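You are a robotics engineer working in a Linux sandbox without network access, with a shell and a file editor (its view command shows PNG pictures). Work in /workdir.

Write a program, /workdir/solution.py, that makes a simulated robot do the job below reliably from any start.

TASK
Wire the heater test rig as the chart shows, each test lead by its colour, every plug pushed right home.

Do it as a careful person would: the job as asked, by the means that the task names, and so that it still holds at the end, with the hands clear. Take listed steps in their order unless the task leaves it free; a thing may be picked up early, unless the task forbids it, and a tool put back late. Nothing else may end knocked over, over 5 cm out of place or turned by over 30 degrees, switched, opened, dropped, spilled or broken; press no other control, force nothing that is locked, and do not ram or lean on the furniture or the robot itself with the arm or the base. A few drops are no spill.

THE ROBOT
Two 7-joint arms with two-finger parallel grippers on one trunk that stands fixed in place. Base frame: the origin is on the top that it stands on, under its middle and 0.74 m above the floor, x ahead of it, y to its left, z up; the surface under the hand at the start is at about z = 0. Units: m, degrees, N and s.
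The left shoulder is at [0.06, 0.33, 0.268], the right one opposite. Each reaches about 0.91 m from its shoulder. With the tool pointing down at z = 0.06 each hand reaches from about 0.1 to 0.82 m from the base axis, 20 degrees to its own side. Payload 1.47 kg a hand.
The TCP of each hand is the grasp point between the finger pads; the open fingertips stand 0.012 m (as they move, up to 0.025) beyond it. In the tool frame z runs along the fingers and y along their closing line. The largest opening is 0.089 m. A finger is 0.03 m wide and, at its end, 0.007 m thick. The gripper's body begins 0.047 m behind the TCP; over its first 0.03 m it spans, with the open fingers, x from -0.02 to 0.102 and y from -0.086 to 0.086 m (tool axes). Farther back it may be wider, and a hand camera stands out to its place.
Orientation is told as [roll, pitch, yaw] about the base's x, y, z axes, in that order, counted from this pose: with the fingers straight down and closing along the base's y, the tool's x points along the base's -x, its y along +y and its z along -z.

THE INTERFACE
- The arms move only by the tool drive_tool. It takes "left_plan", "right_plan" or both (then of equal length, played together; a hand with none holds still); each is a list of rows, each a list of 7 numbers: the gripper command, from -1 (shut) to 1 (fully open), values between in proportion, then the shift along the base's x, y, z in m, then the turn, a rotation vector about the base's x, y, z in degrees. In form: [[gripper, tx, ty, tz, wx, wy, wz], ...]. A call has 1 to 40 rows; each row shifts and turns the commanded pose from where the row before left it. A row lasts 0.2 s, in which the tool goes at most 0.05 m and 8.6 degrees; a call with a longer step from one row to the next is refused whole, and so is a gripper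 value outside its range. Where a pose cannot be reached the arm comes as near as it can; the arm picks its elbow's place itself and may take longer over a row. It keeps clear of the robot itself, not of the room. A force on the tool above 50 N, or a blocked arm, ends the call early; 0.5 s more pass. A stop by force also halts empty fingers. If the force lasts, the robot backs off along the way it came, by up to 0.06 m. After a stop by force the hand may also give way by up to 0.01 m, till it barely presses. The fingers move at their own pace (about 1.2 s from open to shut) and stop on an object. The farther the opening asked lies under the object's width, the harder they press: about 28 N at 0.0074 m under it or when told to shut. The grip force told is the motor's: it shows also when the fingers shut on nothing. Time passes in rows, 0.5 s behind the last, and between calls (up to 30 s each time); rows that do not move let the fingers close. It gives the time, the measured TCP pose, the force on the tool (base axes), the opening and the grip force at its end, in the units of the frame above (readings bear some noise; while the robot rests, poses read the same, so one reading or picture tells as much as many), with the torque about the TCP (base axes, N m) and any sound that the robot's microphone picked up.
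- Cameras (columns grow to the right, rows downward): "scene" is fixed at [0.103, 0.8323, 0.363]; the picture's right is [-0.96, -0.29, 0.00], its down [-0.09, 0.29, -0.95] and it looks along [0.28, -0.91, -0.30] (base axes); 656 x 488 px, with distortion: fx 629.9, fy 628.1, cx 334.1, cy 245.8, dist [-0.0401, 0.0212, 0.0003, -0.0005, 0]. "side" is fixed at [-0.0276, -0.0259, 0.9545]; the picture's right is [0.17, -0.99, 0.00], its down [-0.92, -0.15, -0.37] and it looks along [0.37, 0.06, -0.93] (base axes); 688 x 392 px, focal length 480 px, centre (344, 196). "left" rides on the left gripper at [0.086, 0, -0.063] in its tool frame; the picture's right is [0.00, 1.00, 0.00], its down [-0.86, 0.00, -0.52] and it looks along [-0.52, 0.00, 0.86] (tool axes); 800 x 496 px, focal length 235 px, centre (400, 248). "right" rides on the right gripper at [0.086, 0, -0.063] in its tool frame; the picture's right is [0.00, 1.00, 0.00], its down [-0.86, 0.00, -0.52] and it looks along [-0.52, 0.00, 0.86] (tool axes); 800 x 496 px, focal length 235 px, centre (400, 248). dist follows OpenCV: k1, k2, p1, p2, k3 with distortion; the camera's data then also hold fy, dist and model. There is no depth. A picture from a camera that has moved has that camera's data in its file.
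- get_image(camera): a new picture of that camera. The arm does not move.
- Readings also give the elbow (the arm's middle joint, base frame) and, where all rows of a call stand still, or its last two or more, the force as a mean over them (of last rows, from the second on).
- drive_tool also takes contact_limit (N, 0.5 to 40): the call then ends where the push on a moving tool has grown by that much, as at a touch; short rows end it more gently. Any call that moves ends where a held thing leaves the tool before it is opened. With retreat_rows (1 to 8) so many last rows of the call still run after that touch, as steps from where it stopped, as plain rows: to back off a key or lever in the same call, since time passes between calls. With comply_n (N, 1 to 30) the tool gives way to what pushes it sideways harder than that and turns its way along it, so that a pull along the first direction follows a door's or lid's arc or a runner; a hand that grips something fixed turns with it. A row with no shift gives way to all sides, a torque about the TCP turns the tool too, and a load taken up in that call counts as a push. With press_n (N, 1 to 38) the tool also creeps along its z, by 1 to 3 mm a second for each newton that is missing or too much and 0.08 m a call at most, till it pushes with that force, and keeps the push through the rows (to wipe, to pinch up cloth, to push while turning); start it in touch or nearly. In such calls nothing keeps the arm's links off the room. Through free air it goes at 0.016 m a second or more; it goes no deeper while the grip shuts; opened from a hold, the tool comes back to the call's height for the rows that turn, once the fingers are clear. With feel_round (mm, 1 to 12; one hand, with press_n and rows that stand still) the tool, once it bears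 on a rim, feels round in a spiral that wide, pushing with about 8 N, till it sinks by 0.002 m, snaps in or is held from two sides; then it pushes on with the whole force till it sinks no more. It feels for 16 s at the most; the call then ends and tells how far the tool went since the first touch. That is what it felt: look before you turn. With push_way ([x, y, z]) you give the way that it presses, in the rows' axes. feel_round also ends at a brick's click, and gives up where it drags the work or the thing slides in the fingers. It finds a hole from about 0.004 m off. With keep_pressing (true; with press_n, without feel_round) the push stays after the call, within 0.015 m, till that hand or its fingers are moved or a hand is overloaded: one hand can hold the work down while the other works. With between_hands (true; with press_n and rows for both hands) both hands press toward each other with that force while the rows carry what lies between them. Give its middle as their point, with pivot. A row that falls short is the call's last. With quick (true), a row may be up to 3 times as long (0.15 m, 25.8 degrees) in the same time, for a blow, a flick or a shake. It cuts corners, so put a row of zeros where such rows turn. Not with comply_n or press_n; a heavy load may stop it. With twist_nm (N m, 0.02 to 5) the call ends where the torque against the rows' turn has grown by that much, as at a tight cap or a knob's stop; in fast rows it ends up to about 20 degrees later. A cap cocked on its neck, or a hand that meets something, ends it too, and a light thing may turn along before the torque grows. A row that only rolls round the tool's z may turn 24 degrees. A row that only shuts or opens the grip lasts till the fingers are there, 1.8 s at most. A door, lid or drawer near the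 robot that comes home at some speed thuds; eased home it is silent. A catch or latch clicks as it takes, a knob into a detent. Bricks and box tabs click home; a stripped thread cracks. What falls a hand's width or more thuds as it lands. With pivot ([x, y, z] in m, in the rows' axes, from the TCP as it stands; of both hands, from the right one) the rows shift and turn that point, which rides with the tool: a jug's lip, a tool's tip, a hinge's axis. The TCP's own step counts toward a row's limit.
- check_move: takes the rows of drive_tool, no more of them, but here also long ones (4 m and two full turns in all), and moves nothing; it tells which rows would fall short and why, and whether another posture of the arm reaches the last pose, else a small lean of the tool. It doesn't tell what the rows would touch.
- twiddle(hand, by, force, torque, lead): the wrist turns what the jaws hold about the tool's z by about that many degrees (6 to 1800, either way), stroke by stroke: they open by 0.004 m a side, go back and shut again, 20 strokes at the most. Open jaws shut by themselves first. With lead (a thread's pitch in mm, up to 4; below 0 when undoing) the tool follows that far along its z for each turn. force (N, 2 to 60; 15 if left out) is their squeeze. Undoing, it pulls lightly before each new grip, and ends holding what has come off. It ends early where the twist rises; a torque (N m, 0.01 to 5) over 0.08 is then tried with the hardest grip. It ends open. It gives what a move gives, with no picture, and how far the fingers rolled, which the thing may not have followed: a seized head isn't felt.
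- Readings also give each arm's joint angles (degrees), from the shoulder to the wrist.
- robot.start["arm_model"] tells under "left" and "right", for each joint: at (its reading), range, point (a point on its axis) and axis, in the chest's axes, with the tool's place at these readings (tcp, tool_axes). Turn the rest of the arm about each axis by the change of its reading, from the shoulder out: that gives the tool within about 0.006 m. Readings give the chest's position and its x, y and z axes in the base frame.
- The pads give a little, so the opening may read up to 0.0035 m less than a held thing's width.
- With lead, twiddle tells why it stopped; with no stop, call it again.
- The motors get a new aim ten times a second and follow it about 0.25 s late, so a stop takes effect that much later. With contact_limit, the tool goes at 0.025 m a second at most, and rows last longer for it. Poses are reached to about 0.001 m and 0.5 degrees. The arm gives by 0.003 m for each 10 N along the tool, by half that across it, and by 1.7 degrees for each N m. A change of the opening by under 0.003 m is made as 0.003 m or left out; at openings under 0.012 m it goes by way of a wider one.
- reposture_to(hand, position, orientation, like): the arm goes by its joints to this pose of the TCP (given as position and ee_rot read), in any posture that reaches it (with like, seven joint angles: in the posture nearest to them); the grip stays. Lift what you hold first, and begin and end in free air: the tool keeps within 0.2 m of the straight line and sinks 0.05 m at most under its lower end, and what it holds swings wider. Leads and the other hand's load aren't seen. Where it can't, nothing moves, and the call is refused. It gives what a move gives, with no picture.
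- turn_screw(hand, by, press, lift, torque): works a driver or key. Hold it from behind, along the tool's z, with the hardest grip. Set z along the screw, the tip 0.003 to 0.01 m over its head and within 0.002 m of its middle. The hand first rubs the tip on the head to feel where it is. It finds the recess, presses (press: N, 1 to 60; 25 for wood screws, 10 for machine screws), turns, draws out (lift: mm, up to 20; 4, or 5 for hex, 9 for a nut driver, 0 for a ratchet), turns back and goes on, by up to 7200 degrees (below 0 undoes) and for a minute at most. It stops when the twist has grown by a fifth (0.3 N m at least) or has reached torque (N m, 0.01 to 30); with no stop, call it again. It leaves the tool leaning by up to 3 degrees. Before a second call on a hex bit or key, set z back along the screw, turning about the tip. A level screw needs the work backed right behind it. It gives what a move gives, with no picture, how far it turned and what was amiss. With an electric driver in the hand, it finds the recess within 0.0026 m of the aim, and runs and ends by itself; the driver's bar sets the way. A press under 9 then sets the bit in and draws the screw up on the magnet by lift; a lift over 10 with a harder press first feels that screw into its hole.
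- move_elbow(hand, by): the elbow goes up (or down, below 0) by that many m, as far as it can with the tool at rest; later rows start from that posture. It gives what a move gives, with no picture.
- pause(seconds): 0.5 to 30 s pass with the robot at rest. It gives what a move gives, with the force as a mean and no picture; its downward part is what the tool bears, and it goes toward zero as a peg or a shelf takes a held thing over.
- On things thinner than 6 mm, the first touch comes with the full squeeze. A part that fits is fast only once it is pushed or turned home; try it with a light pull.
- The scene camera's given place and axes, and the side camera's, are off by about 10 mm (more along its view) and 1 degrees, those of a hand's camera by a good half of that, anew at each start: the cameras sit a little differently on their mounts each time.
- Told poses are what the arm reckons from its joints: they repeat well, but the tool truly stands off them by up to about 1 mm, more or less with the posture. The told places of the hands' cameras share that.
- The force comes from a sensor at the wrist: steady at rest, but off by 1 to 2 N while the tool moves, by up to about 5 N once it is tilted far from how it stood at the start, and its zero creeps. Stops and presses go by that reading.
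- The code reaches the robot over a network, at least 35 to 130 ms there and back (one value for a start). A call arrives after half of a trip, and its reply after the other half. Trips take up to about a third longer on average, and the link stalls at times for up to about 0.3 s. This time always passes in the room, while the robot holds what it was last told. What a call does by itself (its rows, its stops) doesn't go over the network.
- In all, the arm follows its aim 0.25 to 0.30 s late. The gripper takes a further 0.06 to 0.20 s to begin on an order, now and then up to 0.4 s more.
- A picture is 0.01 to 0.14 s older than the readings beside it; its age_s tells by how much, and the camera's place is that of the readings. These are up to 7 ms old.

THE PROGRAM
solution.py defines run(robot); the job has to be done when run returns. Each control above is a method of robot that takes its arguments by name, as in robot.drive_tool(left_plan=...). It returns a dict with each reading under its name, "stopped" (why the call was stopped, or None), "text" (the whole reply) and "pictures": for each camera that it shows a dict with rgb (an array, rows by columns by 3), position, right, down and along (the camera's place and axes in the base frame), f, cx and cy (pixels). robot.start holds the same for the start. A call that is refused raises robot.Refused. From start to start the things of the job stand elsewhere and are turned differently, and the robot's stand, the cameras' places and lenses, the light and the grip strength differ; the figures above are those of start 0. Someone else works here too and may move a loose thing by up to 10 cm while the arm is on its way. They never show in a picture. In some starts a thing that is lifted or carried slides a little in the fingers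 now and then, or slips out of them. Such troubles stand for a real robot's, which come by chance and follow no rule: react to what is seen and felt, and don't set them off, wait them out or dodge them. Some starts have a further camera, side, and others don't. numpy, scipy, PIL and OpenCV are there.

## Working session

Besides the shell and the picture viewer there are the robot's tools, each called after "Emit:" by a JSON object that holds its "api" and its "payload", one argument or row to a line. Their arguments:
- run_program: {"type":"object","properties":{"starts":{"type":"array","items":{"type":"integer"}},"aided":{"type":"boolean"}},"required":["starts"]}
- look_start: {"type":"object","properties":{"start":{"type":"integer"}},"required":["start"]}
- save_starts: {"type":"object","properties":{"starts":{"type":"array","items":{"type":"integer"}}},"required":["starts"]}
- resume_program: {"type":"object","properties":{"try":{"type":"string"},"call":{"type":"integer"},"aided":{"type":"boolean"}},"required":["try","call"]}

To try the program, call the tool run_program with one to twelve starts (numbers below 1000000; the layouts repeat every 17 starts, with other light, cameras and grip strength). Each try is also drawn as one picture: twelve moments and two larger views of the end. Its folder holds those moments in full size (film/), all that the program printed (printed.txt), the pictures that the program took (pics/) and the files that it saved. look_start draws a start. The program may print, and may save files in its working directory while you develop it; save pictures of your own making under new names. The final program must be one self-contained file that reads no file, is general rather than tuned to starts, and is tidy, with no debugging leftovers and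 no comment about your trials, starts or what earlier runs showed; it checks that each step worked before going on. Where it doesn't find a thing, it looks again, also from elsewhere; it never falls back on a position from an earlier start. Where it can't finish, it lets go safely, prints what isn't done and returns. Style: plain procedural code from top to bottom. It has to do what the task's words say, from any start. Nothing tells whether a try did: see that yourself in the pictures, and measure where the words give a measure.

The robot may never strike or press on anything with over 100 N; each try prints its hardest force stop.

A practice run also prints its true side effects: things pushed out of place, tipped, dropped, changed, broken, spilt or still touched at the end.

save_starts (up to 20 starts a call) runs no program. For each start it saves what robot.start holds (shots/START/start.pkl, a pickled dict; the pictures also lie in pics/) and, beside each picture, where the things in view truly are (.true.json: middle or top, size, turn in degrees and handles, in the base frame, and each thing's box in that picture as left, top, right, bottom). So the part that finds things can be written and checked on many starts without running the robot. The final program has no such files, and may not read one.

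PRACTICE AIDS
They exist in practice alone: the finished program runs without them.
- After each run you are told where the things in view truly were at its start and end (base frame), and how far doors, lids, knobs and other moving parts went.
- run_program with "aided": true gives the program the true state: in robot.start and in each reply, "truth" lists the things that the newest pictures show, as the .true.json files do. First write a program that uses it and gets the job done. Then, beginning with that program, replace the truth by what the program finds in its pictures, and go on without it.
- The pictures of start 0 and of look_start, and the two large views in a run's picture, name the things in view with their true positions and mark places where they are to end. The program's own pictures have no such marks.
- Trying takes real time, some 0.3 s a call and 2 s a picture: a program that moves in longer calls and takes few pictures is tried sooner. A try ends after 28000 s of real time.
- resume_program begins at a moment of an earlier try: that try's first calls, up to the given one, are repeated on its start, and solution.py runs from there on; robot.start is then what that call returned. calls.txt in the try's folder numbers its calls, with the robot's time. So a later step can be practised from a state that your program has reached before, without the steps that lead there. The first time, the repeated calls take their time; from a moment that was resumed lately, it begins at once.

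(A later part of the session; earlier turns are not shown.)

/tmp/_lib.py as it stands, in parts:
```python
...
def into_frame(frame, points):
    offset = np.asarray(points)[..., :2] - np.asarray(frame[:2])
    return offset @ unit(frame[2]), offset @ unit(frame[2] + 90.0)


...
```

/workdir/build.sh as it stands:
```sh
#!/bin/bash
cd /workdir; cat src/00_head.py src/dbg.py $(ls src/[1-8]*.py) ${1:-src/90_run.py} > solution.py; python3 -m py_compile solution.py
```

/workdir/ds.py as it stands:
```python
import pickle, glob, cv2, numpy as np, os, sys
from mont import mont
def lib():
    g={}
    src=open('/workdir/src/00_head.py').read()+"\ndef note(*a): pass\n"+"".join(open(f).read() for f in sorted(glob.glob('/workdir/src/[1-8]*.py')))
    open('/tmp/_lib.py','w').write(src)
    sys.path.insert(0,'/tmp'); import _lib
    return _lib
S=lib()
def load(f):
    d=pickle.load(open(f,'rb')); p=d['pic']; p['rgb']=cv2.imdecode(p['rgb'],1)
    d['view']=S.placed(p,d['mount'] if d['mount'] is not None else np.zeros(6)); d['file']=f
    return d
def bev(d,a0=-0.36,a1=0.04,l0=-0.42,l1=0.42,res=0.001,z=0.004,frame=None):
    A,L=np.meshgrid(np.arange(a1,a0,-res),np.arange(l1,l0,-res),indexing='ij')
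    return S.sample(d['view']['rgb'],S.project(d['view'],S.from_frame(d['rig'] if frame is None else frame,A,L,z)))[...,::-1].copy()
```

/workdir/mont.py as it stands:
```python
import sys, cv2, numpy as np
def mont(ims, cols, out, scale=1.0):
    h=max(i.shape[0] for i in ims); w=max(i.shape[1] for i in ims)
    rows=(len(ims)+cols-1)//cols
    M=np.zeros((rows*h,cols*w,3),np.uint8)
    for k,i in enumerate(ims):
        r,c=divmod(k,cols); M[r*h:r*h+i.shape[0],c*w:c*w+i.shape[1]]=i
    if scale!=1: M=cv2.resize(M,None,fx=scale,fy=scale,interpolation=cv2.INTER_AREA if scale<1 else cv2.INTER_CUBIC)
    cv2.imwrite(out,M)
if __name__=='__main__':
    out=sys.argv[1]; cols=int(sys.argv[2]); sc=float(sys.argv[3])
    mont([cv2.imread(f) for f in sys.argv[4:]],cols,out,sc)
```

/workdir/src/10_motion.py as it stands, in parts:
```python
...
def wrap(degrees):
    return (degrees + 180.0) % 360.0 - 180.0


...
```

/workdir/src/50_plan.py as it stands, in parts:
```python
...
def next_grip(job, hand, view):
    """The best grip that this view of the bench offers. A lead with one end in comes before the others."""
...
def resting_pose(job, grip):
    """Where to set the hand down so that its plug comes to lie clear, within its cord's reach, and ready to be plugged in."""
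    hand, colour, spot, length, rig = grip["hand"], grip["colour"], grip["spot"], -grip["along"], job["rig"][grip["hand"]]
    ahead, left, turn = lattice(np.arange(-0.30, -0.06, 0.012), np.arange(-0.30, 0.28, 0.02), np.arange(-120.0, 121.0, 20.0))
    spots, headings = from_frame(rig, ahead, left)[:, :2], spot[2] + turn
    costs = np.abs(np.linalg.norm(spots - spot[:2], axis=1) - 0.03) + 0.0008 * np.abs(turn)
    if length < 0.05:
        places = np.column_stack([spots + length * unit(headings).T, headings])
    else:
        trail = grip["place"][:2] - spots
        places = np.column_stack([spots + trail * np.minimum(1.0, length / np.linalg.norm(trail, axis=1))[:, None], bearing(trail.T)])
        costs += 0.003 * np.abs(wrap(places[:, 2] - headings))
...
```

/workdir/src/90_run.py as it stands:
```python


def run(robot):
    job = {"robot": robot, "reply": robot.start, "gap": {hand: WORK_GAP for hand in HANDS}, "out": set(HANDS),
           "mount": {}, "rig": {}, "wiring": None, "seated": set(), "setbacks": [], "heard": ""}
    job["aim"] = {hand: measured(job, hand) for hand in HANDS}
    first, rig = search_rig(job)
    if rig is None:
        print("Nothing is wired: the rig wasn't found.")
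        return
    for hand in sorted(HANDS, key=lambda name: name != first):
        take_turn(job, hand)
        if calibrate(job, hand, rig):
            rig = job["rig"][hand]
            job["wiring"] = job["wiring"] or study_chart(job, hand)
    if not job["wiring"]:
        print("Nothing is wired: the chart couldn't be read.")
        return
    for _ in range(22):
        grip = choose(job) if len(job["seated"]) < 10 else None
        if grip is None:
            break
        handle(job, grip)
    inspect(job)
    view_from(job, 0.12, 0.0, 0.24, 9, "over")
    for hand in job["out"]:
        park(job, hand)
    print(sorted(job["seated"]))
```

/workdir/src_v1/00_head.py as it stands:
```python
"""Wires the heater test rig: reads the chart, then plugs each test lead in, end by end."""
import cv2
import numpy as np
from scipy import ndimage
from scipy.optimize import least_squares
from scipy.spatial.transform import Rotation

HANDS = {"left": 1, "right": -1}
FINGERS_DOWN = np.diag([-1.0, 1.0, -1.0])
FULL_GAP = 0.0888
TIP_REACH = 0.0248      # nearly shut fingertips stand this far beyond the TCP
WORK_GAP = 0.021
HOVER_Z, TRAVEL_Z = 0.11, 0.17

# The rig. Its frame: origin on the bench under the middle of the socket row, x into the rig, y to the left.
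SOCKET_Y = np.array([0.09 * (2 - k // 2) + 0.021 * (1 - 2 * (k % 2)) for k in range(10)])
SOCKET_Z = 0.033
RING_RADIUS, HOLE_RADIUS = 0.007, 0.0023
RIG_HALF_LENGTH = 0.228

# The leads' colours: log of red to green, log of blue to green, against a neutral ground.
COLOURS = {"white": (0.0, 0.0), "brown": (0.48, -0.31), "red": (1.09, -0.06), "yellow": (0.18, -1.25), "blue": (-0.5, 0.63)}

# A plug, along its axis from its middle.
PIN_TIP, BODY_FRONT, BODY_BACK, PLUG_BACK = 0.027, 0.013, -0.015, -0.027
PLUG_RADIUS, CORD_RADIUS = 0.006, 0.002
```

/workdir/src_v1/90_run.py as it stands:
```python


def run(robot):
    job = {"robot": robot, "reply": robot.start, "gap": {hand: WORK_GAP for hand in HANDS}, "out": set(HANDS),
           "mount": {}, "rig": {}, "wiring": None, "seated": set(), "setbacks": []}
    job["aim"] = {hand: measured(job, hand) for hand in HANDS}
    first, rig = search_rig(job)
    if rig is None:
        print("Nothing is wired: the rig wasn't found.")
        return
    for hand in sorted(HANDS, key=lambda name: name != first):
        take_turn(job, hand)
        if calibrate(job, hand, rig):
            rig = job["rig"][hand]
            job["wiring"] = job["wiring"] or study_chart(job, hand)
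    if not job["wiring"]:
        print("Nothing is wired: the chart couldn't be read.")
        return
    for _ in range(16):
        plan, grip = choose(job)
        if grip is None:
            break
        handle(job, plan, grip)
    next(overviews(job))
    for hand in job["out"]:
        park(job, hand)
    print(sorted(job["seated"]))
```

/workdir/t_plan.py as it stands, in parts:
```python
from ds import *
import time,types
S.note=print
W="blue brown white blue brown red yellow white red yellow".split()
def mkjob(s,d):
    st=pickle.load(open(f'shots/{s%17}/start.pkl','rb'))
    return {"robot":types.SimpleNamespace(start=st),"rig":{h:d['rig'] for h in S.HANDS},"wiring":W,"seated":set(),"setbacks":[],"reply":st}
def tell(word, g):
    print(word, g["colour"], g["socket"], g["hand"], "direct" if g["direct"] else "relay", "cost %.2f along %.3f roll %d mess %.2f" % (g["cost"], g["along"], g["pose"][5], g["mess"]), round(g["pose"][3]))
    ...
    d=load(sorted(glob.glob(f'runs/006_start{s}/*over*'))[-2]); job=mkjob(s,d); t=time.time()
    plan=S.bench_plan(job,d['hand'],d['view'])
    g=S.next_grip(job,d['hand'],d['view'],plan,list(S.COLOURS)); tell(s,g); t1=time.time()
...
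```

```bash
cd /workdir && python3 - <<'EOF'
s=open('t_plan.py').read()
s=s[:s.index("    plan=S.bench_plan")]+'''    g=S.next_grip(job,d['hand'],d['view']); tell(s,g); t1=time.time()
    p=S.resting_pose(job,g); print('   at',np.round(S.into_frame(d['rig'],g['spot']),3),'rest',np.round([*S.into_frame(d['rig'],p),S.wrap(p[3]-d['rig'][2])],3),round(t1-t,1),round(time.time()-t1,1))
  for s,f,seated in ((2,'007_start2/p063',set(range(10))-{8}),(8,'007_start8/p021',{5}),(11,'007_start11/p033',{4,5,8})):
    d=load(glob.glob('runs/'+f+'*')[0]); job=mkjob(s,d); job['seated']=seated; t=time.time()
    g=S.next_grip(job,d['hand'],d['view']); tell(s,g); t1=time.time()
    p=S.resting_pose(job,g); print('   at',np.round(S.into_frame(d['rig'],g['spot']),3),'rest',np.round([*S.into_frame(d['rig'],p),S.wrap(p[3]-d['rig'][2])],3),round(t1-t,1),round(time.time()-t1,1))
'''
s=s.replace("import time,types","import time,types\nnp.set_printoptions(suppress=True)")
open('t_plan.py','w').write(s)
EOF
python3 t_plan.py
```

```text
0 blue 0 left direct cost 0.00 along -0.008 roll 0 mess 0.00 80
   at [-0.065  0.107] rest [-0.168  0.12  87.803] 1.0 0.4
1 white 2 left direct cost 0.16 along -0.008 roll -4 mess 0.00 80
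   at [-0.056  0.145] rest [-0.12   0.16  87.882] 1.1 0.2
6 white 2 left direct cost 0.32 along -0.008 roll -8 mess 0.00 72
   at [-0.042  0.171] rest [-0.072  0.18  85.579] 1.1 0.3
8 red 8 left direct cost 1.06 along -0.016 roll 12 mess 0.42 -76
   at [-0.038 -0.128] rest [ -0.096  -0.06  -66.392] 1.0 0.2
10 white 2 left direct cost 0.32 along -0.008 roll -8 mess 0.00 72
   at [-0.041  0.148] rest [-0.072  0.26  86.76 ] 1.0 0.3
15 brown 1 left direct cost 0.00 along -0.008 roll 0 mess 0.00 118
   at [-0.075  0.27 ] rest [-0.096  0.28  87.257] 0.9 0.2
16 white 7 right direct cost 0.32 along -0.008 roll 8 mess 0.00 272
   at [-0.049 -0.159] rest [ -0.072  -0.2   -87.578] 1.0 0.3
2 red 8 left relay cost 4.58 along -0.087 roll 0 mess 0.00 253
   at [-0.226 -0.184] rest [  -0.168   -0.06  -115.026] 0.2 0.2
8 white 2 left direct cost 0.48 along -0.008 roll -12 mess 0.00 83
   at [-0.035  0.087] rest [-0.072  0.18  92.697] 1.0 0.3
11 brown 1 left direct cost 1.20 along -0.004 roll 0 mess 0.90 91
   at [-0.086  0.195] rest [-0.108  0.18  93.179] 0.8 0.2
```

```bash
cd /workdir && cat > t_dbg.py <<'EOF'
from t_plan import *
import re
f=glob.glob('runs/'+sys.argv[1]+'*')[0]; d=load(f); job=mkjob(int(re.search(r'start(\d+)',f).group(1)),d); job['seated']=set(map(int,sys.argv[2])) if len(sys.argv)>2 else set()
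bg=S.best_grip; ta=S.trouble_ahead
def b2(*a):
    g=bg(*a); tell('   ',g) if g else print('    none'); return g
def t2(*a):
    t=ta(*a); print('       trouble %.2f'%t); return t
S.best_grip=b2; S.trouble_ahead=t2
g=S.next_grip(job,d['hand'],d['view'])
EOF
python3 t_dbg.py 006_start0/p019 | head -5;  python3 t_dbg.py 006_start15/p018 | head -10; python3 t_dbg.py 007_start8/p021 5 | grep -A1 "plugs red"
```

```text
plugs white [[-0.049, -0.175, -90.125, 0.969], [-0.032, 0.202, 85.125, 0.963]]
    white 7 right direct cost 2.57 along -0.008 roll 8 mess 2.25 262
       trouble 8.01
    white 2 left relay cost 3.60 along -0.008 roll -15 mess 0.00 78
       trouble 8.17
plugs white [[-0.045, -0.241, -90.728, 0.967], [-0.027, 0.137, 84.557, 0.952]]
    white 7 right relay cost 3.32 along -0.008 roll 8 mess 0.00 300
       trouble 8.22
    white 2 left relay cost 3.60 along -0.008 roll -15 mess 0.00 116
       trouble 7.60
plugs brown [[-0.095, -0.099, -93.825, 0.983], [-0.074, 0.278, 87.257, 0.977]]
    brown 4 right relay cost 3.00 along -0.008 roll 0 mess 0.00 297
       trouble 10.10
    brown 1 left direct cost 0.00 along -0.008 roll 0 mess 0.00 118
       trouble 10.09
plugs red [[-0.072, -0.2, -56.294, 0.942]]
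    red 8 left relay cost 14.14 along -0.117 roll 0 mess 8.96 -70
```

```bash
cd /workdir && sed -i 's/np.arange(-0.30, -0.06, 0.012)/np.arange(-0.30, -0.055, 0.012)/' src/50_plan.py && ./build.sh
```

```text
(no output)
```

Emit:
{"api": "run_program", "payload": {
  "starts": [17,18,23,25,28,29,30,32],
  "aided": true
}}

```text
start 17: the program ran to its end; ended at 690 s after 473 calls; force stops 2, the hardest at 72 N; side effects: none; picture: runs/012_start17/film.png
truly, at the start (base frame, m): white test lead middle [0.363, 0.032, 0.003]; white banana plug middle [0.396, 0.218, 0.006], turned 13.0 degrees; white banana plug middle [0.329, -0.154, 0.006], turned 112.0 degrees; brown test lead middle [0.318, 0.034, 0.003]; brown banana plug middle [0.344, 0.221, 0.006], turned 145.0 degrees; brown banana plug middle [0.294, -0.154, 0.006], turned 10.0 degrees; blue test lead middle [0.328, -0.048, 0.003]; blue banana plug middle [0.353, 0.139, 0.006], turned 41.0 degrees; blue banana plug middle [0.302, -0.236, 0.006], turned 131.0 degrees; yellow test lead middle [0.287, 0.139, 0.003]; yellow banana plug middle [0.323, 0.325, 0.006], turned 147.0 degrees; yellow banana plug middle [0.253, -0.046, 0.006], turned 15.0 degrees; red test lead middle [0.178, 0.103, 0.003]; red banana plug middle [0.215, 0.288, 0.006], turned 12.0 degrees; red banana plug middle [0.139, -0.082, 0.006], turned 137.0 degrees; wiring chart middle [0.608, -0.023, 0.133], turned -96.0 degrees
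truly, at the end (base frame, m): white test lead middle [0.308, 0.021, 0.016]; white banana plug middle [0.407, 0.126, 0.032], turned -98.0 degrees; white banana plug middle [0.378, -0.094, 0.032], turned 84.0 degrees; brown test lead middle [0.307, 0.108, 0.024]; brown banana plug middle [0.413, 0.173, 0.032], turned -71.0 degrees; brown banana plug middle [0.395, 0.037, 0.032], turned 129.0 degrees; blue test lead middle [0.314, 0.137, 0.034]; blue banana plug middle [0.418, 0.215, 0.032], turned -76.0 degrees; blue banana plug middle [0.401, 0.084, 0.032], turned 127.0 degrees; yellow test lead middle [0.277, -0.103, 0.016]; yellow banana plug middle [0.383, -0.052, 0.032], turned 135.0 degrees; yellow banana plug middle [0.366, -0.183, 0.032], turned 130.0 degrees; red test lead middle [0.282, -0.059, 0.018]; red banana plug middle [0.39, -0.005, 0.032], turned -98.0 degrees; red banana plug middle [0.372, -0.142, 0.032], turned -132.0 degrees
[0, 1, 2, 3, 4, 5, 6, 7, 8, 9]

start 18: the program ran to its end; ended at 893 s after 539 calls; force stops 0; side effects: none; picture: runs/012_start18/film.png
truly, at the start (base frame, m): white test lead middle [0.326, -0.192, 0.003]; white banana plug middle [0.351, -0.005, 0.006], turned 15.0 degrees; white banana plug middle [0.3, -0.379, 0.006], turned 114.0 degrees; brown test lead middle [0.309, -0.086, 0.003]; brown banana plug middle [0.344, 0.099, 0.006], turned 139.0 degrees; brown banana plug middle [0.275, -0.272, 0.006], turned 9.0 degrees; blue test lead middle [0.245, -0.234, 0.003]; blue banana plug middle [0.281, -0.049, 0.006], turned 30.0 degrees; blue banana plug middle [0.208, -0.42, 0.006], turned 134.0 degrees; yellow test lead middle [0.212, -0.045, 0.003]; yellow banana plug middle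 [0.201, 0.143, 0.006], turned 149.0 degrees; yellow banana plug middle [0.223, -0.234, 0.006], turned 9.0 degrees; red test lead middle [0.19, -0.046, 0.004]; red banana plug middle [0.247, 0.134, 0.006], turned 164.0 degrees; red banana plug middle [0.152, -0.23, 0.006], turned -5.0 degrees; wiring chart middle [0.594, -0.192, 0.133], turned -98.0 degrees
truly, at the end (base frame, m): white test lead middle [0.29, -0.151, 0.018]; white banana plug middle [0.39, -0.053, 0.032], turned 75.0 degrees; white banana plug middle [0.362, -0.273, 0.032], turned 151.0 degrees; brown test lead middle [0.292, -0.052, 0.018]; brown banana plug middle [0.398, -0.005, 0.032], turned 33.0 degrees; brown banana plug middle [0.379, -0.142, 0.032], turned 152.0 degrees; blue test lead middle [0.294, -0.027, 0.019]; blue banana plug middle [0.403, 0.037, 0.032], turned 49.0 degrees; blue banana plug middle [0.384, -0.094, 0.032], turned -99.0 degrees; yellow test lead middle [0.26, -0.281, 0.019]; yellow banana plug middle [0.367, -0.231, 0.032], turned 78.0 degrees; yellow banana plug middle [0.35, -0.362, 0.032], turned -166.0 degrees; red test lead middle [0.225, -0.185, 0.012]; red banana plug middle [0.374, -0.183, 0.032], turned 81.0 degrees; red banana plug middle [0.233, -0.297, 0.006], turned 49.0 degrees
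[0, 1, 2, 3, 4, 5, 6, 7, 9]

start 23: the program ran to its end; ended at 721 s after 445 calls; force stops 1, the hardest at 59 N; side effects: none; picture: runs/012_start23/film.png
truly, at the start (base frame, m): white test lead middle [0.33, -0.069, 0.003]; white banana plug middle [0.369, 0.115, 0.006], turned 1.0 degrees; white banana plug middle [0.313, -0.257, 0.006], turned 132.0 degrees; brown test lead middle [0.285, -0.135, 0.003]; brown banana plug middle [0.317, 0.051, 0.006], turned 154.0 degrees; brown banana plug middle [0.26, -0.322, 0.006], turned 22.0 degrees; blue test lead middle [0.234, -0.163, 0.003]; blue banana plug middle [0.276, 0.021, 0.006], turned 35.0 degrees; blue banana plug middle [0.189, -0.347, 0.006], turned 125.0 degrees; yellow test lead middle [0.242, 0.06, 0.003]; yellow banana plug middle [0.279, 0.246, 0.006], turned 147.0 degrees; yellow banana plug middle [0.207, -0.125, 0.006], turned 14.0 degrees; red test lead middle [0.134, -0.007, 0.003]; red banana plug middle [0.207, 0.167, 0.006], turned 0.0 degrees; red banana plug middle [0.059, -0.18, 0.006], turned 126.0 degrees; wiring chart middle [0.571, -0.117, 0.133], turned -104.0 degrees
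truly, at the end (base frame, m): white test lead middle [0.289, -0.032, 0.018]; white banana plug middle [0.384, 0.043, 0.032], turned 73.0 degrees; white banana plug middle [0.332, -0.173, 0.032], turned -162.0 degrees; brown test lead middle [0.282, 0.025, 0.017]; brown banana plug middle [0.395, 0.09, 0.032], turned -115.0 degrees; brown banana plug middle [0.356, -0.043, 0.031], turned 31.0 degrees; blue test lead middle [0.299, 0.061, 0.019]; blue banana plug middle [0.405, 0.13, 0.032], turned 16.0 degrees; blue banana plug middle [0.373, 0.002, 0.032], turned 127.0 degrees; yellow test lead middle [0.25, -0.143, 0.022]; yellow banana plug middle [0.341, -0.132, 0.032], turned 10.0 degrees; yellow banana plug middle [0.31, -0.26, 0.032], turned 113.0 degrees; red test lead middle [0.239, -0.126, 0.018]; red banana plug middle [0.353, -0.085, 0.032], turned -32.0 degrees; red banana plug middle [0.319, -0.219, 0.032], turned 37.0 degrees
[0, 1, 2, 3, 4, 5, 6, 7, 8, 9]

start 25: the program ran to its end; ended at 793 s after 554 calls; force stops 0; side effects: pressed on wallx- with the arm or base; picture: runs/012_start25/film.png
truly, at the start (base frame, m): white test lead middle [0.269, -0.18, 0.003]; white banana plug middle [0.298, 0.007, 0.006], turned 126.0 degrees; white banana plug middle [0.232, -0.365, 0.006], turned 171.0 degrees; brown test lead middle [0.231, -0.138, 0.003]; brown banana plug middle [0.263, 0.048, 0.006], turned -6.0 degrees; brown banana plug middle [0.202, -0.325, 0.006], turned 30.0 degrees; blue test lead middle [0.191, -0.156, 0.003]; blue banana plug middle [0.23, 0.029, 0.006], turned 36.0 degrees; blue banana plug middle [0.151, -0.341, 0.006], turned 127.0 degrees; yellow test lead middle [0.169, 0.038, 0.003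]; yellow banana plug middle [0.183, 0.227, 0.006], turned 153.0 degrees; yellow banana plug middle [0.156, -0.15, 0.006], turned 21.0 degrees; red test lead middle [0.257, -0.04, 0.003]; red banana plug middle [0.271, 0.147, 0.006], turned 1.0 degrees; red banana plug middle [0.259, -0.227, 0.01], turned 174.0 degrees; wiring chart middle [0.523, -0.131, 0.133], turned -100.0 degrees
truly, at the end (base frame, m): white test lead middle [0.244, -0.1, 0.014]; white banana plug middle [0.327, 0.016, 0.032], turned 76.0 degrees; white banana plug middle [0.266, -0.281, 0.006], turned -74.0 degrees; brown test lead middle [0.231, -0.138, 0.003]; brown banana plug middle [0.263, 0.048, 0.006], turned 152.0 degrees; brown banana plug middle [0.202, -0.325, 0.006], turned 20.0 degrees; blue test lead middle [0.191, -0.156, 0.003]; blue banana plug middle [0.23, 0.029, 0.006], turned 36.0 degrees; blue banana plug middle [0.151, -0.341, 0.006], turned 127.0 degrees; yellow test lead middle [0.169, 0.038, 0.003]; yellow banana plug middle [0.183, 0.227, 0.006], turned 153.0 degrees; yellow banana plug middle [0.156, -0.15, 0.006], turned 21.0 degrees; red test lead middle [0.246, -0.127, 0.014]; red banana plug middle [0.303, -0.113, 0.032], turned 152.0 degrees; red banana plug middle [0.216, -0.257, 0.009], turned -172.0 degrees
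[2, 5]

start 28: the program ran to its end; ended at 623 s after 401 calls; force stops 0; side effects: none; picture: runs/012_start28/film.png
truly, at the start (base frame, m): white test lead middle [0.343, 0.036, 0.003]; white banana plug middle [0.346, 0.225, 0.006], turned 22.0 degrees; white banana plug middle [0.339, -0.153, 0.006], turned 121.0 degrees; brown test lead middle [0.299, 0.055, 0.003]; brown banana plug middle [0.299, 0.245, 0.006], turned 140.0 degrees; brown banana plug middle [0.302, -0.134, 0.006], turned 47.0 degrees; blue test lead middle [0.309, 0.156, 0.003]; blue banana plug middle [0.307, 0.345, 0.006], turned 61.0 degrees; blue banana plug middle [0.308, -0.033, 0.006], turned 137.0 degrees; yellow test lead middle [0.254, 0.038, 0.003]; yellow banana plug middle [0.245, 0.226, 0.006], turned 161.0 degrees; yellow banana plug middle [0.265, -0.151, 0.006], turned 28.0 degrees; red test lead middle [0.163, 0.111, 0.003]; red banana plug middle [0.147, 0.299, 0.006], turned 28.0 degrees; red banana plug middle [0.177, -0.078, 0.006], turned 153.0 degrees; wiring chart middle [0.589, 0.038, 0.133], turned -92.0 degrees
truly, at the end (base frame, m): white test lead middle [0.283, 0.049, 0.018]; white banana plug middle [0.373, 0.157, 0.032], turned 86.0 degrees; white banana plug middle [0.364, -0.065, 0.032], turned -174.0 degrees; brown test lead middle [0.274, 0.137, 0.016]; brown banana plug middle [0.375, 0.205, 0.032], turned -127.0 degrees; brown banana plug middle [0.37, 0.067, 0.032], turned -119.0 degrees; blue test lead middle [0.277, 0.182, 0.019]; blue banana plug middle [0.376, 0.247, 0.032], turned 93.0 degrees; blue banana plug middle [0.372, 0.115, 0.032], turned -157.0 degrees; yellow test lead middle [0.265, -0.085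, 0.016]; yellow banana plug middle [0.366, -0.023, 0.032], turned -55.0 degrees; yellow banana plug middle [0.362, -0.155, 0.032], turned 160.0 degrees; red test lead middle [0.266, -0.039, 0.018]; red banana plug middle [0.368, 0.025, 0.032], turned 103.0 degrees; red banana plug middle [0.363, -0.113, 0.032], turned 163.0 degrees
[0, 1, 2, 3, 4, 5, 6, 7, 8, 9]

start 29: the program ran to its end; ended at 877 s after 587 calls; force stops 0; side effects: pressed on wallx- with the arm or base; picture: runs/012_start29/film.png
truly, at the start (base frame, m): white test lead middle [0.312, -0.1, 0.003]; white banana plug middle [0.322, 0.086, 0.006], turned -82.0 degrees; white banana plug middle [0.274, -0.285, 0.006], turned 42.0 degrees; brown test lead middle [0.288, -0.017, 0.003]; brown banana plug middle [0.324, 0.165, 0.006], turned -10.0 degrees; brown banana plug middle [0.27, -0.205, 0.006], turned -6.0 degrees; blue test lead middle [0.303, -0.019, 0.006]; blue banana plug middle [0.373, 0.157, 0.006], turned 159.0 degrees; blue banana plug middle [0.236, -0.196, 0.006], turned -23.0 degrees; yellow test lead middle [0.222, -0.026, 0.003]; yellow banana plug middle [0.25, 0.161, 0.006], turned 149.0 degrees; yellow banana plug middle [0.195, -0.213, 0.006], turned 17.0 degrees; red test lead middle [0.174, -0.046, 0.003]; red banana plug middle [0.211, 0.14, 0.006], turned 12.0 degrees; red banana plug middle [0.135, -0.231, 0.006], turned 137.0 degrees; wiring chart middle [0.586, -0.092, 0.133], turned -99.0 degrees
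truly, at the end (base frame, m): white test lead middle [0.289, -0.024, 0.014]; white banana plug middle [0.389, 0.073, 0.032], turned 44.0 degrees; white banana plug middle [0.354, -0.146, 0.032], turned 88.0 degrees; brown test lead middle [0.313, 0.017, 0.043]; brown banana plug middle [0.396, 0.121, 0.032], turned -85.0 degrees; brown banana plug middle [0.375, -0.016, 0.032], turned -172.0 degrees; blue test lead middle [0.314, 0.094, 0.028]; blue banana plug middle [0.401, 0.163, 0.032], turned 81.0 degrees; blue banana plug middle [0.382, 0.031, 0.032], turned 82.0 degrees; yellow test lead middle [0.229, -0.18, 0.009]; yellow banana plug middle [0.306, -0.077, 0.006], turned 116.0 degrees; yellow banana plug middle [0.342, -0.235, 0.032], turned 118.0 degrees; red test lead middle [0.174, -0.046, 0.003]; red banana plug middle [0.211, 0.14, 0.006], turned 12.0 degrees; red banana plug middle [0.135, -0.231, 0.006], turned 137.0 degrees
[0, 1, 2, 3, 4, 7, 9]

start 30: the program ran to its end; ended at 578 s after 372 calls; force stops 1, the hardest at 60 N; side effects: none; picture: runs/012_start30/film.png
truly, at the start (base frame, m): white test lead middle [0.301, -0.124, 0.003]; white banana plug middle [0.321, 0.064, 0.006], turned 17.0 degrees; white banana plug middle [0.278, -0.311, 0.006], turned 115.0 degrees; brown test lead middle [0.293, 0.004, 0.003]; brown banana plug middle [0.335, 0.188, 0.006], turned 137.0 degrees; brown banana plug middle [0.252, -0.181, 0.006], turned 7.0 degrees; blue test lead middle [0.252, -0.068, 0.003]; blue banana plug middle [0.294, 0.116, 0.006], turned 35.0 degrees; blue banana plug middle [0.208, -0.252, 0.006], turned 125.0 degrees; yellow test lead middle [0.198, 0.042, 0.003]; yellow banana plug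 middle [0.285, 0.206, 0.006], turned 166.0 degrees; yellow banana plug middle [0.099, -0.118, 0.006], turned 85.0 degrees; red test lead middle [0.206, -0.042, 0.004]; red banana plug middle [0.198, 0.141, 0.006], turned -71.0 degrees; red banana plug middle [0.138, -0.212, 0.006], turned 129.0 degrees; scrap tray middle [0.453, 0.311, 0.013], turned -104.0 degrees
truly, at the end (base frame, m): white test lead middle [0.276, -0.022, 0.015]; white banana plug middle [0.386, 0.066, 0.032], turned -60.0 degrees; white banana plug middle [0.332, -0.15, 0.032], turned 81.0 degrees; brown test lead middle [0.318, 0.105, 0.045]; brown banana plug middle [0.396, 0.113, 0.032], turned -85.0 degrees; brown banana plug middle [0.364, -0.022, 0.032], turned 73.0 degrees; blue test lead middle [0.291, 0.094, 0.029]; blue banana plug middle [0.406, 0.153, 0.032], turned -103.0 degrees; blue banana plug middle [0.375, 0.025, 0.032], turned -83.0 degrees; yellow test lead middle [0.237, -0.132, 0.019]; yellow banana plug middle [0.343, -0.109, 0.032], turned 73.0 degrees; yellow banana plug middle [0.311, -0.237, 0.032], turned -152.0 degrees; red test lead middle [0.244, -0.096, 0.021]; red banana plug middle [0.354, -0.063, 0.032], turned 53.0 degrees; red banana plug middle [0.321, -0.196, 0.032], turned 75.0 degrees
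[0, 1, 2, 3, 4, 5, 6, 7, 8, 9]

start 32: the program ran to its end; ended at 973 s after 519 calls; force stops 0; side effects: none; picture: runs/012_start32/film.png
truly, at the start (base frame, m): white test lead middle [0.472, -0.319, 0.003]; white banana plug middle [0.383, -0.153, 0.006], turned 51.0 degrees; white banana plug middle [0.561, -0.486, 0.006], turned 150.0 degrees; brown test lead middle [0.359, -0.225, 0.003]; brown banana plug middle [0.271, -0.057, 0.006], turned 178.0 degrees; brown banana plug middle [0.448, -0.392, 0.006], turned 48.0 degrees; blue test lead middle [0.425, -0.399, 0.003]; blue banana plug middle [0.325, -0.239, 0.006], turned 71.0 degrees; blue banana plug middle [0.528, -0.557, 0.006], turned 159.0 degrees; yellow test lead middle [0.316, -0.254, 0.003]; yellow banana plug middle [0.223, -0.09, 0.006], turned -178.0 degrees; yellow banana plug middle [0.412, -0.418, 0.006], turned 64.0 degrees; red test lead middle [0.379, -0.467, 0.003]; red banana plug middle [0.276, -0.309, 0.006], turned 56.0 degrees; red banana plug middle [0.482, -0.626, 0.006], turned -179.0 degrees; wiring chart middle [0.657, -0.148, 0.133], turned -59.0 degrees
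truly, at the end (base frame, m): white test lead middle [0.396, -0.306, 0.015]; white banana plug middle [0.411, -0.166, 0.032], turned -43.0 degrees; white banana plug middle [0.526, -0.356, 0.032], turned -63.0 degrees; brown test lead middle [0.337, -0.234, 0.016]; brown banana plug middle [0.386, -0.125, 0.032], turned 1.0 degrees; brown banana plug middle [0.458, -0.243, 0.032], turned -77.0 degrees; blue test lead middle [0.336, -0.243, 0.013]; blue banana plug middle [0.365, -0.089, 0.032], turned 54.0 degrees; blue banana plug middle [0.423, -0.403, 0.006], turned -144.0 degrees; yellow test lead middle [0.317, -0.254, 0.003]; yellow banana plug middle [0.223, -0.09, 0.006], turned 179.0 degrees; yellow banana plug middle [0.412, -0.418, 0.006], turned 70.0 degrees; red test lead middle [0.379, -0.467, 0.003]; red banana plug middle [0.276, -0.309, 0.006], turned 56.0 degrees; red banana plug middle [0.482, -0.626, 0.006], turned -179.0 degrees
[0, 1, 2, 4, 7]
```

```bash
cd /workdir; cat > lg.sh <<'EOF'
#!/bin/bash
# one line per go
grep -v -E "^calib|^chart|^plugs|^   push" runs/$1/log.txt | grep -v -E "^shot p[0-9]+_(close|pre|post|seated|calib|chart|search|held|down|check)" | python3 -c "
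import sys,re
out=''
for l in sys.stdin:
    if re.match(r'   [0-9]',l):
        if 'force on the tool' in l or 'blocked' in l or 'above 50' in l or 'left the' in l or 'no longer' in l: out+=' !!'+l.split()[0]+l[l.index('):')+1:].strip()[:28]
        continue
    l=l.strip()
    if l.startswith('shot'): out+='\n'+l[6:9]; continue
    if l.startswith('plan'): w=l.split(); l='%s%s %s%s c%.1f'%(w[1][:3],w[2],w[3][0].upper(),w[4][0],float(w[6]))
    elif l.startswith('close'): w=l.split(); l='>%s%d r%s m%.1f'%(w[4][0],round(float(w[8])*1e3),w[10],float(w[12]))
    elif l.startswith('check'): l=l[6:]
    elif l.startswith('refused'): l='REF'
    else: l=re.sub(r'-?\d+\.\d*(e[-+]\d+)?',lambda m:'%.3g'%(float(m.group())*(1e3 if abs(float(m.group()))<0.5 else 1)),l); l=re.sub(r' +',' ',l).replace('True','T').replace('False','F').replace('press','P').replace('took','t').replace('lay down','lay').replace('SEATED','OK')
    out+=' '+l[:70]
print(out.replace(' r0',' ').replace(' m0.0',''))"
EOF
for s in 17 23 30 29; do ./lg.sh 012_start$s; done; grep -h "stopped" runs/012_start*/log.txt | sed -E 's/.*stopped in row [0-9]+ \([a-z]+ hand\): //; s/[0-9.]+/N/g' | cut -c1-60 | sort | uniq -c
```

```text
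012 blu0 Ld c0.0 >d-8  t 11.6 0.5 !!80.0: the force on the tool chan feel 5.8 off [ 16 -0.2 -0.4] P 15 0.2 T OK
014 blu3 Rd c1.7 >d-16  m1.6 !!110.8: the force on the tool chan t 11.6 3.7 !!121.1: the force on the tool chan feel 5.7 off [ 12.2 0.1 -0.4] P 17 5.1 T OK
016 whi7 Rd c0.3 >d-8 r8 t 12 1 P 12 6.9 T OK
018 whi2 Ld c0.4 >d-8 r-10 t 12 0.1 P 27 11.3 F lay None
020 whi2 Ld c0.0 >d-8  !!234.9: the force on the tool chan t 12 0.3 !!244.1: the force on the tool chan P 13 8.4 T OK
022 bro1 Ld c0.0 >d-8  m0.1 !!268.6: the force on the tool chan
024 bro4 Rd c0.0 >d-8  t 11.6 0.2 P 14 7.8 T OK
026 bro1 Ld c0.0 >d-8  t 11.6 0.9 !!340.3: the force on the tool chan feel 4.9 off [ 10.2 -0.6 -0 ] P 14 5.4 T OK
028 yel9 Rd c0.1 >d-4  t 11.6 0.2 !!383.3: the force on the tool chan feel 3.9 off [ 9.4 -0.4 -0.6] P 18 5.2 T OK
030 yel6 Rr c3.6 >r8  m0.2 !!417.6: the force on the tool chan t 11.6 3.5 lay [-192 60 85.3] !!423.1: the force on the tool pass !!426.6: the force on the tool chan !!431.8: the force on the tool pass
032 yel6 Ld c4.2 >d-8  m2.0 !!454.4: the force on the tool chan
034 yel6 Lr c4.2 >d-8  m2.2 >d-16  m2.2 !!475.2: the force on the tool chan
037
038 yel6 Lr c4.0 >r-57  !!498.6: the force on the tool chan t 0 4.2
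040
041 yel6 Lr c4.2 >r-67  !!524.4: the force on the tool chan t 3.6 0.1 lay [-192 -80 75.6]
043 yel6 Ld c0.0 >d-8  !!553.4: the force on the tool chan t 11.6 0.2 !!564.0: the force on the tool chan feel 4.1 off [ 9.8 -0.5 0.5] P 18 5 T OK
045 red8 Rd c0.1 >d-8  t 11.6 0.2 P 14 6.6 T OK
047 red5 Ld c0.3 >d-8  t 11.6 0.3 !!649.0: the force on the tool chan feel 5.1 off [ 13.4 -0.4 0.1] P 17 2.4 T OK 0:0.88/-0.3 1:0.96/-1.1 2:0.96/0.1 3:0.91/-0.3 4:0.94/-1.8 5:0.95/-0.8 6:0.91/-3.0 7:0.96/-1.3 8:0.93/-1.1 9:0.95/-4.1
052

012 whi2 Ld c0.3 >d-8 r-8 !!71.1: the force on the tool chan t 12.2 0.2 P 13 8.1 T OK
014 whi7 Lr c8.3 >r-107  m6.8 !!111.8: the force on the tool chan t 3 1.4 lay [ -144 0 -63.8]
016 whi7 Ld c1.5 >d-4  m1.5 !!145.7: the force on the tool chan t 11.8 4.2 !!154.7: the force on the tool chan feel -4.4 off [1.1 0 1.2] pulled T lay [ -60 -80 -38.4]
018 whi7 Ld c1.5 >d-8  t 11.8 0.4 !!198.3: the force on the tool chan feel 6 off [8 0.3 0.1] P 26 0.5 F P 33 8.7 T OK
020 bro1 Ld c0.1 >d-4  m0.2 !!253.0: the force on the tool chan t 11.8 0.5 !!263.7: the force on the tool chan feel 6.7 off [ 13.8 0.3 -0.5] P 13 1.5 T OK
022 bro4 Rd c0.3 >d-8  t 11.8 0.3 !!317.8: the force on the tool chan feel 5 off [10.8 0.8 0.5] P 18 4.3 T OK
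024 yel9 Rd c0.2 >d-8  !!350.0: the force on the tool chan t 11.8 0.3 !!360.2: the force on the tool chan feel 2.4 off [ 9.9 -0.4 -0.5] P 20 6 T OK
026 yel6 Ld c1.8 >d-8  m2.0 !!393.6: the force on the tool chan t 11.8 4.3 lay [-192 20 85.8] !!403.9: the force on the tool pass !!407.2: the force on the tool chan
028 yel6 Ld c0.0 >d-8  !!427.3: the force on the tool chan t 11.8 0.5 !!438.1: the force on the tool chan feel 5 off [ 15.1 0.4 -0.3] P 14 0 T OK
030
031 blu0 Ld c1.4 >d-20  m1.2 !!472.1: the force on the tool chan t 2.7 11.2 lay [-156 80 88] !!478.5: the force on the tool chan
033 blu0 Ld c0.1 >d-8  !!499.2: the force on the tool chan t 11.8 0.1 !!510.3: the force on the tool chan feel 5.9 off [ 12.4 0.1 -0.3] P 14 3.9 T OK
035 blu3 Rd c0.3 >d-4  m0.2 t 11.8 0.5 !!556.9: the force on the tool chan feel 6.4 off [ 11.7 0.3 -0.2] P 16 3.6 T OK
037 red5 Rd c0.0 >d-8  !!585.2: the force on the tool chan t 11.8 0.2 !!596.5: the force on the tool chan feel 4.9 off [11.5 0.2 0.3] P 17 4.6 T OK
039 red8 Lr c4.4 >r-77  !!635.6: the force on the tool chan t 3.4 0.3 lay [ -180 -20 -112]
041 red8 Rd c0.4 >d-8  t 11.8 0.6 !!683.0: the force on the tool chan feel 1.7 off [ 11.3 0.2 -0.1] P 16 4 T OK 0:0.94/-0.4 1:0.92/-1.9 2:0.95/0.8 3:0.92/0.4 4:0.94/4.5 5:0.97/-0.4 6:0.94/-3.6 7:0.96/-1.1 8:0.95/-0.3 9:0.95/-2.6
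046

012 whi2 Ld c0.0 >d-8  m1.1 !!68.5: the force on the tool chan t 11.7 2.8 !!80.1: the force on the tool chan feel 6.9 off [ 14.4 -0.5 0.3] P 16 3.1 T OK
014 whi7 Rd c0.6 >d-8 r8 !!118.4: the force on the tool chan t 12.1 -0.3 !!128.4: the force on the tool chan feel 4.6 off [ 9.9 -0.5 0.5] P 15 4.4 T OK
016 bro1 Ld c0.0 >d-8  t 11.7 0.8 !!169.6: the force on the tool chan feel 4.2 off [ 10.7 -0.4 -0.5] P 15 3.1 T OK
018 bro4 Rd c0.2 >d-8  t 11.7 0.1 !!216.8: the force on the tool chan feel 4.1 off [ 9.5 -0.2 -0.5] P 19 5.4 T OK
020 blu0 Ld c0.0 >d-8  !!252.7: the force on the tool chan t 11.7 -0.2 lay [-96 200 89.9] !!267.3: the force on the tool chan !!275.9: the force on the tool pass
022 blu3 Ld c0.0 >d-8  t 11.7 0 !!301.1: the force on the tool chan feel 1.6 off [ 9.5 -0.3 -0.8] P 16 5.1 T OK
024 blu0 Ld c2.2 >d-4  m2.2 t 12.5 -0.2 !!338.5: the force on the tool chan feel 3.6 off [ 12.6 -0.7 -0.5] P 29 2 T OK
026 yel9 Rd c0.4 >d-8  t 11.7 0.3 !!389.6: the force on the tool chan feel 3.3 off [ 10.6 -0 0.4] P 19 3.7 T OK
028 yel6 Ld c0.3 >d-12  m0.1 !!423.4: the force on the tool chan t 11.7 3.6 P 14 6.6 T OK
030 red5 Ld c0.2 >d-8  t 11.7 0.6 !!471.3: the force on the tool chan feel 4.5 off [ 10.4 -0.4 0.1] P 15 4.8 T OK
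032 red8 Lr c14.0 >r-167  m7.9 !!504.0: the force on the tool chan t 4.7 -0.1 lay [ -72 20 -104]
034 red8 Ld c0.2 >d-16  !!536.0: the force on the tool chan t 11.7 3.7 P 13 7.4 T OK 0:0.96/1.3 1:0.95/-0.0 2:0.96/0.4 3:0.92/0.3 4:0.87/-7.8 5:0.94/-0.5 6:0.96/-2.3 7:0.95/-0.2 8:0.93/-0.7 9:0.95/-3.2
039

012 blu0 Ld c0.4 >d-8 r-10 !!68.7: the force on the tool chan t 12.4 -0.2 !!78.7: the force on the tool chan feel 4.2 off [ 11 0.6 -0.6] P 22 2.5 T OK
014 blu3 Rd c2.3 >d-4  m1.7 !!117.6: the force on the tool chan t 11.6 4 !!128.3: the force on the tool chan feel 3.4 off [ 9.8 0.3 -0.2] P 18 5.6 T OK
016 whi2 Ld c1.0 >d-8  m1.7 !!161.6: the force on the tool chan t 11.6 4.1 !!171.9: the force on the tool chan P 19 8.6 T OK
018 whi7 Rd c1.1 >d-4  m0.6 !!201.6: the force on the tool chan
020 whi7 Rd c2.5 >d-4  m0.7 !!219.2: the force on the tool chan
022 whi7 Lr c3.4 >r12  !!245.7: the force on the tool chan t 11.6 3.9 lay [ -60 -120 -92.1]
024 whi7 Rd c0.3 >d-8 r8 t 12 0 !!293.0: the force on the tool chan feel 4.5 off [ 10 -0.1 -0.9] P 17 4.8 T OK
026 bro4 Rd c0.2 >d-8  !!320.0: the force on the tool chan t 11.6 0.3 !!330.2: the force on the tool chan feel 2.2 off [ 11 0.4 -0.2] P 16 5 T OK
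028
029 bro1 Ld c2.8 >r12  m1.2 !!365.0: the force on the tool chan t 11.6 0.5 lay [-84 280 45.5 ]
031 bro1 Rd c0.1 >d-8  t 11.6 0.4 !!406.0: the force on the tool chan feel 3.5 off [ 8.8 -0.2 -0.1] P 24 1.4 F P 19 5.3 T OK
033 yel9 Rd c0.7 >d-16  !!448.8: the arm was blocked (forea
035 yel9 Rd c2.2 >d-16  !!466.5: the arm was blocked (forea
037 yel9 Lr c3.6 >r-37  !!492.5: the force on the tool chan t 6.8 0.7 lay [ -72 -180 -90.9 ]
039 yel9 Rd c1.8 >d-8  !!528.4: the force on the tool chan t 11.6 -0.1 !!538.5: the force on the tool chan feel 3.7 off [ 10.4 -0.1 -0.1] P 18 5.4 T OK
041 yel6 Lr c4.7 >r-67  !!571.8: the force on the tool chan t 0.8 3.5
043 yel6 Lr c4.8 >d-4  m5.0 t 11.6 0.7 !!599.7: the arm was blocked; the c lay [-168 0 92.3] !!603.6: the force on the tool chan
045 yel6 Lr c5.4 >r-24  m1.0 >r-24  m1.4 !!625.9: the force on the tool chan
048 yel6 Lr c5.4 >r-127  !!644.8: the force on the tool chan t 2.8 0.6 lay [-120 -160 64]
050 yel6 Ld c0.0 >d-8  t 12.4 0.7 !!681.9: the force on the tool chan feel 1.8 off [ 6.2 -0.5 0.9] pulled T lay [-60 -40 30.3]
052 yel6 Ld c0.0 >d-8  !!715.5: the force on the tool chan t 12.4 0.9 !!725.0: the force on the tool chan feel 2.8 off [6.5 0 1.4] pulled T lay [-60 -60 30.6]
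054 yel6 Ld c0.0 >d-8  !!758.6: the force on the tool chan t 12.4 0.7 !!767.4: the force on the tool chan feel 2.1 off [ 6.5 -0.8 2.6] P 24 -0.1 F lay None
056 yel6 Ld c0.0 >d-8  t 12.4 1 !!812.0: the force on the tool chan feel 3.2 off [ 6.6 -0.4 1.4] P 24 -0 F P 22 15.9 F pulled T lay [-84 -60 30.7 ] !!849.6: the force on the tool chan 0:0.93/1.6 1:0.85/-1.4 2:0.96/0.6 3:0.90/-0.5 4:0.95/-1.7 5:0.00/14.2 6:0.06/-6.4 7:0.95/0.1 8:0.00/14.2 9:0.97/-1.7
061
     48 it sank and bears again, or is held from two sides; the comm
      5 the arm was blocked (forearm on something outside); the comm
      1 the arm was blocked; the commanded pose is now the measured 
    140 the force on the tool changed by as much as was asked; the c
      4 the force on the tool passed its limit at N N (the readings 
      1 the held thing left the tool; the commanded pose is now the 
```

```bash
cd /workdir && sed -i "s/if 'force on the tool' in l or/if 'passed its limit' in l or/" lg.sh; cat > tr.sh <<'EOF'
#!/bin/bash
# trace between two times
awk -v a=$2 -v b=$3 '/^   [0-9]/ && $1>=a && $1<=b' runs/$1/log.txt | sed -E "s/, /,/g; s/\{'contact_limit': ([0-9.]+)\}/cl/; s/\{'press_n.*\}/feel/; s/stopped in row ([0-9]+) \([a-z]+ hand\): (the force on the tool )?/STOP\1 /; s/ None//" | if [ -z "$4" ]; then sed -E 's/ el \[[^]]*\] q \[[^]]*\]//'; else cat; fi | cut -c4-${5:-135}
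EOF
chmod +x tr.sh; ./tr.sh 012_start17 412 436; echo; ./tr.sh 012_start23 392 410; echo; ./tr.sh 012_start30 250 280;echo; ./tr.sh 012_start17 180 208
```

```text
412.9 r 1 [0.286,0.1364,0.1195] [0.1,0.0,77.3] F [0.2,-0.2,0.4] gap 0.0192   
414.4 r 4 [0.2856,0.1338,0.0699] [0.1,0.1,77.8] F [-0.2,0.2,0.8] gap 0.0192   
417.6 r 12 [0.2852,0.1339,0.0286] [0.1,0.1,77.8] F [-0.7,-0.9,1.7] gap 0.0192 cl  STOP12 changed by as much as was asked; the comman
418.8 r 1 [0.2851,0.1339,0.0287] [0.1,0.1,77.8] F [-1.0,-0.2,0.4] gap 0.0116   
420.7 r 5 [0.2852,0.1338,0.0896] [0.1,0.0,77.8] F [0.3,-0.3,0.0] gap 0.0116   
423.1 r 4 [0.2737,0.1135,0.0901] [-2.3,-2.8,75.4] F [4.4,2.1,-1.9] gap 0.0116   STOP4 passed its limit at 72 N (the readings are fro
426.6 r 13 [0.2733,0.1135,0.0297] [-2.1,-2.4,75.5] F [0.1,-0.1,1.1] gap 0.0116 cl  STOP13 changed by as much as was asked; the comma
428.3 r 1 [0.2736,0.1135,0.03] [-2.1,-2.4,75.5] F [0.9,0.0,1.2] gap 0.0184   
429.9 r 5 [0.2744,0.1083,0.1172] [-2.5,-2.6,75.3] F [10.1,0.3,-6.4] gap 0.0184   
431.8 r 3 [0.2932,0.0999,0.1433] [-3.6,-2.8,74.7] F [10.2,2.0,-10.5] gap 0.014   STOP3 passed its limit at 57 N (the readings are fr

393.6 l 12 [0.2412,0.0466,0.0294] [0.1,0.3,72.0] F [0.0,0.3,2.7] gap 0.0194 cl  STOP12 changed by as much as was asked; the commande
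395.0 l 1 [0.241,0.0476,0.0295] [0.1,0.3,72.0] F [-0.4,-0.1,1.3] gap 0.0118   
396.8 l 5 [0.241,0.0475,0.0901] [-0.3,0.0,72.0] F [0.3,-0.3,-0.4] gap 0.0118   
399.8 l 12 [0.306,-0.118,0.0857] [0.8,-0.1,-13.6] F [4.8,10.0,-2.2] gap 0.0118   
401.1 l 1 [0.3059,-0.118,0.0893] [0.8,-0.3,-13.8] F [4.8,10.0,-2.8] gap 0.0118   
403.9 l 12 [0.2351,-0.0273,0.0967] [-4.6,-1.9,57.7] F [13.0,0.0,-4.2] gap 0.0118   STOP11 passed its limit at 59 N (the readings are
407.2 l 14 [0.2345,-0.032,0.0422] [-4.8,-1.8,57.2] F [3.7,0.4,0.6] gap 0.0118 cl  STOP14 changed by as much as was asked; the comman
408.5 l 1 [0.2343,-0.0321,0.0429] [-4.7,-2.1,57.0] F [3.0,0.4,0.5] gap 0.0186   
409.9 l 4 [0.2262,-0.0291,0.1179] [-4.6,-2.0,57.2] F [0.0,-0.2,-0.1] gap 0.0182  thud 

252.7 l 13 [0.2918,0.1087,0.0249] [-0.1,0.0,76.1] F [0.6,-0.7,0.3] gap 0.0191 cl  STOP13 changed by as much as was asked; the comman
253.9 l 1 [0.2919,0.1086,0.025] [-0.1,0.0,76.1] F [0.3,-0.1,0.7] gap 0.0117   
255.5 l 5 [0.2914,0.1088,0.0903] [-0.1,0.0,76.0] F [0.4,-0.5,-0.8] gap 0.0117   
259.4 l 16 [0.3675,0.1586,0.089] [-0.2,-0.2,-14.2] F [-2.5,-13.0,-4.3] gap 0.0117   
260.5 l 1 [0.3679,0.1586,0.0901] [-0.1,-0.2,-14.2] F [-2.1,-13.0,-4.5] gap 0.0117   
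264.3 l 16 [0.3277,0.1716,0.0907] [-0.7,0.6,75.1] F [4.5,-13.8,-6.6] gap 0.0117   
267.3 l 13 [0.329,0.174,0.0437] [-0.4,0.4,75.2] F [1.0,-2.3,0.8] gap 0.0117 cl  STOP12 changed by as much as was asked; the commande
272.9 l 1 [0.3287,0.1742,0.0441] [-0.4,0.1,75.5] F [0.8,-2.9,0.6] gap 0.0168   
274.8 l 4 [0.3289,0.1682,0.1161] [-0.9,1.7,75.2] F [8.4,-23.1,-18.0] gap 0.0168   
275.9 l 3 [0.3293,0.1615,0.1287] [-2.0,3.1,74.5] F [5.3,-9.6,-11.1] gap 0.0175   STOP3 passed its limit at 60 N (the readings are fr
277.9 l 0 [0.2528,-0.0162,0.2401] [0.1,9.1,-14.1] F [0.4,0.2,-0.1] gap 0.0187 reposture  
279.2 l 1 [0.2538,-0.0155,0.2399] [-0.3,9.0,-13.7] F [0.4,-0.1,0.0] gap 0.0698   

180.7 r 1 [0.321,-0.33,0.6099] [-0.4,0.0,-45.3] F [-0.6,0.8,0.3] gap 0.0696   
183.2 l 0 [0.3867,0.1917,0.17] [-0.1,0.1,53.4] F [0.2,0.1,0.1] gap 0.0704 reposture  
184.2 l 2 [0.3867,0.1915,0.1196] [0.0,0.1,53.4] F [0.5,0.2,0.3] gap 0.0704   
187.1 l 1 [0.3865,0.1915,0.1197] [0.1,-0.1,53.5] F [0.4,0.2,-0.1] gap 0.0188   
188.7 l 5 [0.3772,0.1985,0.072] [-9.9,0.0,53.9] F [0.0,0.3,0.5] gap 0.0188   
191.7 l 12 [0.3838,0.1937,0.028] [-9.9,-0.1,54.0] F [0.1,0.0,0.2] gap 0.0188 cl  
193.1 l 1 [0.3839,0.1936,0.0279] [-9.9,-0.1,53.9] F [0.0,-0.1,0.3] gap 0.012   
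194.7 l 5 [0.3751,0.2004,0.0888] [-9.9,-0.1,53.9] F [-0.1,-0.2,-0.1] gap 0.0116   
197.7 l 12 [0.3682,0.1312,0.0905] [0.2,0.1,-7.4] F [0.5,0.2,-0.2] gap 0.0116   
199.9 l 8 [0.3778,0.1293,0.0551] [0.3,-0.2,-7.7] F [0.3,0.2,-0.1] gap 0.0116 cl  
202.1 l 8 [0.3924,0.1274,0.0544] [0.4,0.2,-7.7] F [-3.4,1.3,1.0] gap 0.0116 cl  
203.1 l 2 [0.3927,0.1274,0.0542] [0.4,0.6,-7.8] F [-7.2,1.2,2.6] gap 0.0116   
204.1 l 2 [0.3927,0.1272,0.054] [0.5,0.6,-7.5] F [-12.3,2.0,3.9] gap 0.0116   
205.1 l 2 [0.3963,0.1271,0.0557] [0.1,-0.1,-7.7] F [-11.4,2.0,4.1] gap 0.0116   
206.1 l 2 [0.4014,0.1264,0.0573] [0.0,-0.4,-7.6] F [-8.0,1.2,2.8] gap 0.0116   
207.1 l 2 [0.4035,0.126,0.0576] [0.3,-0.1,-7.7] F [-10.0,0.4,2.0] gap 0.0116   
```

```bash
cd /workdir && cat > ov.py <<'EOF'
from ds import *
ims=[]
for a in sys.argv[1:]:
    run,_,ks=a.partition(':')
    fs=[glob.glob(f'runs/{run}/p{int(k):03d}*')[0] for k in ks.split(',')] if ks else sorted(glob.glob(f'runs/{run}/*over*'))
    for f in fs:
        d=load(f)
        if 'over' in f: b=bev(d,-0.31,0.04,-0.38,0.36,0.0017)
        else:
            a,l=S.into_frame(d['rig'],d['pose']); b=bev(d,a-0.06,a+0.063,l-0.13,l+0.131,0.0006)
        cv2.putText(b,run[9:]+' '+os.path.basename(f)[1:4],(2,200),0,0.5,(0,255,0),1); ims.append(b)
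mont(ims,4,'v/a.png')
EOF
python3 ov.py 012_start17:18,19,22,23,30,31,32,33 012_start23:26,27,28,32 012_start30:20,21,22,32
```

```text
(no output)
```

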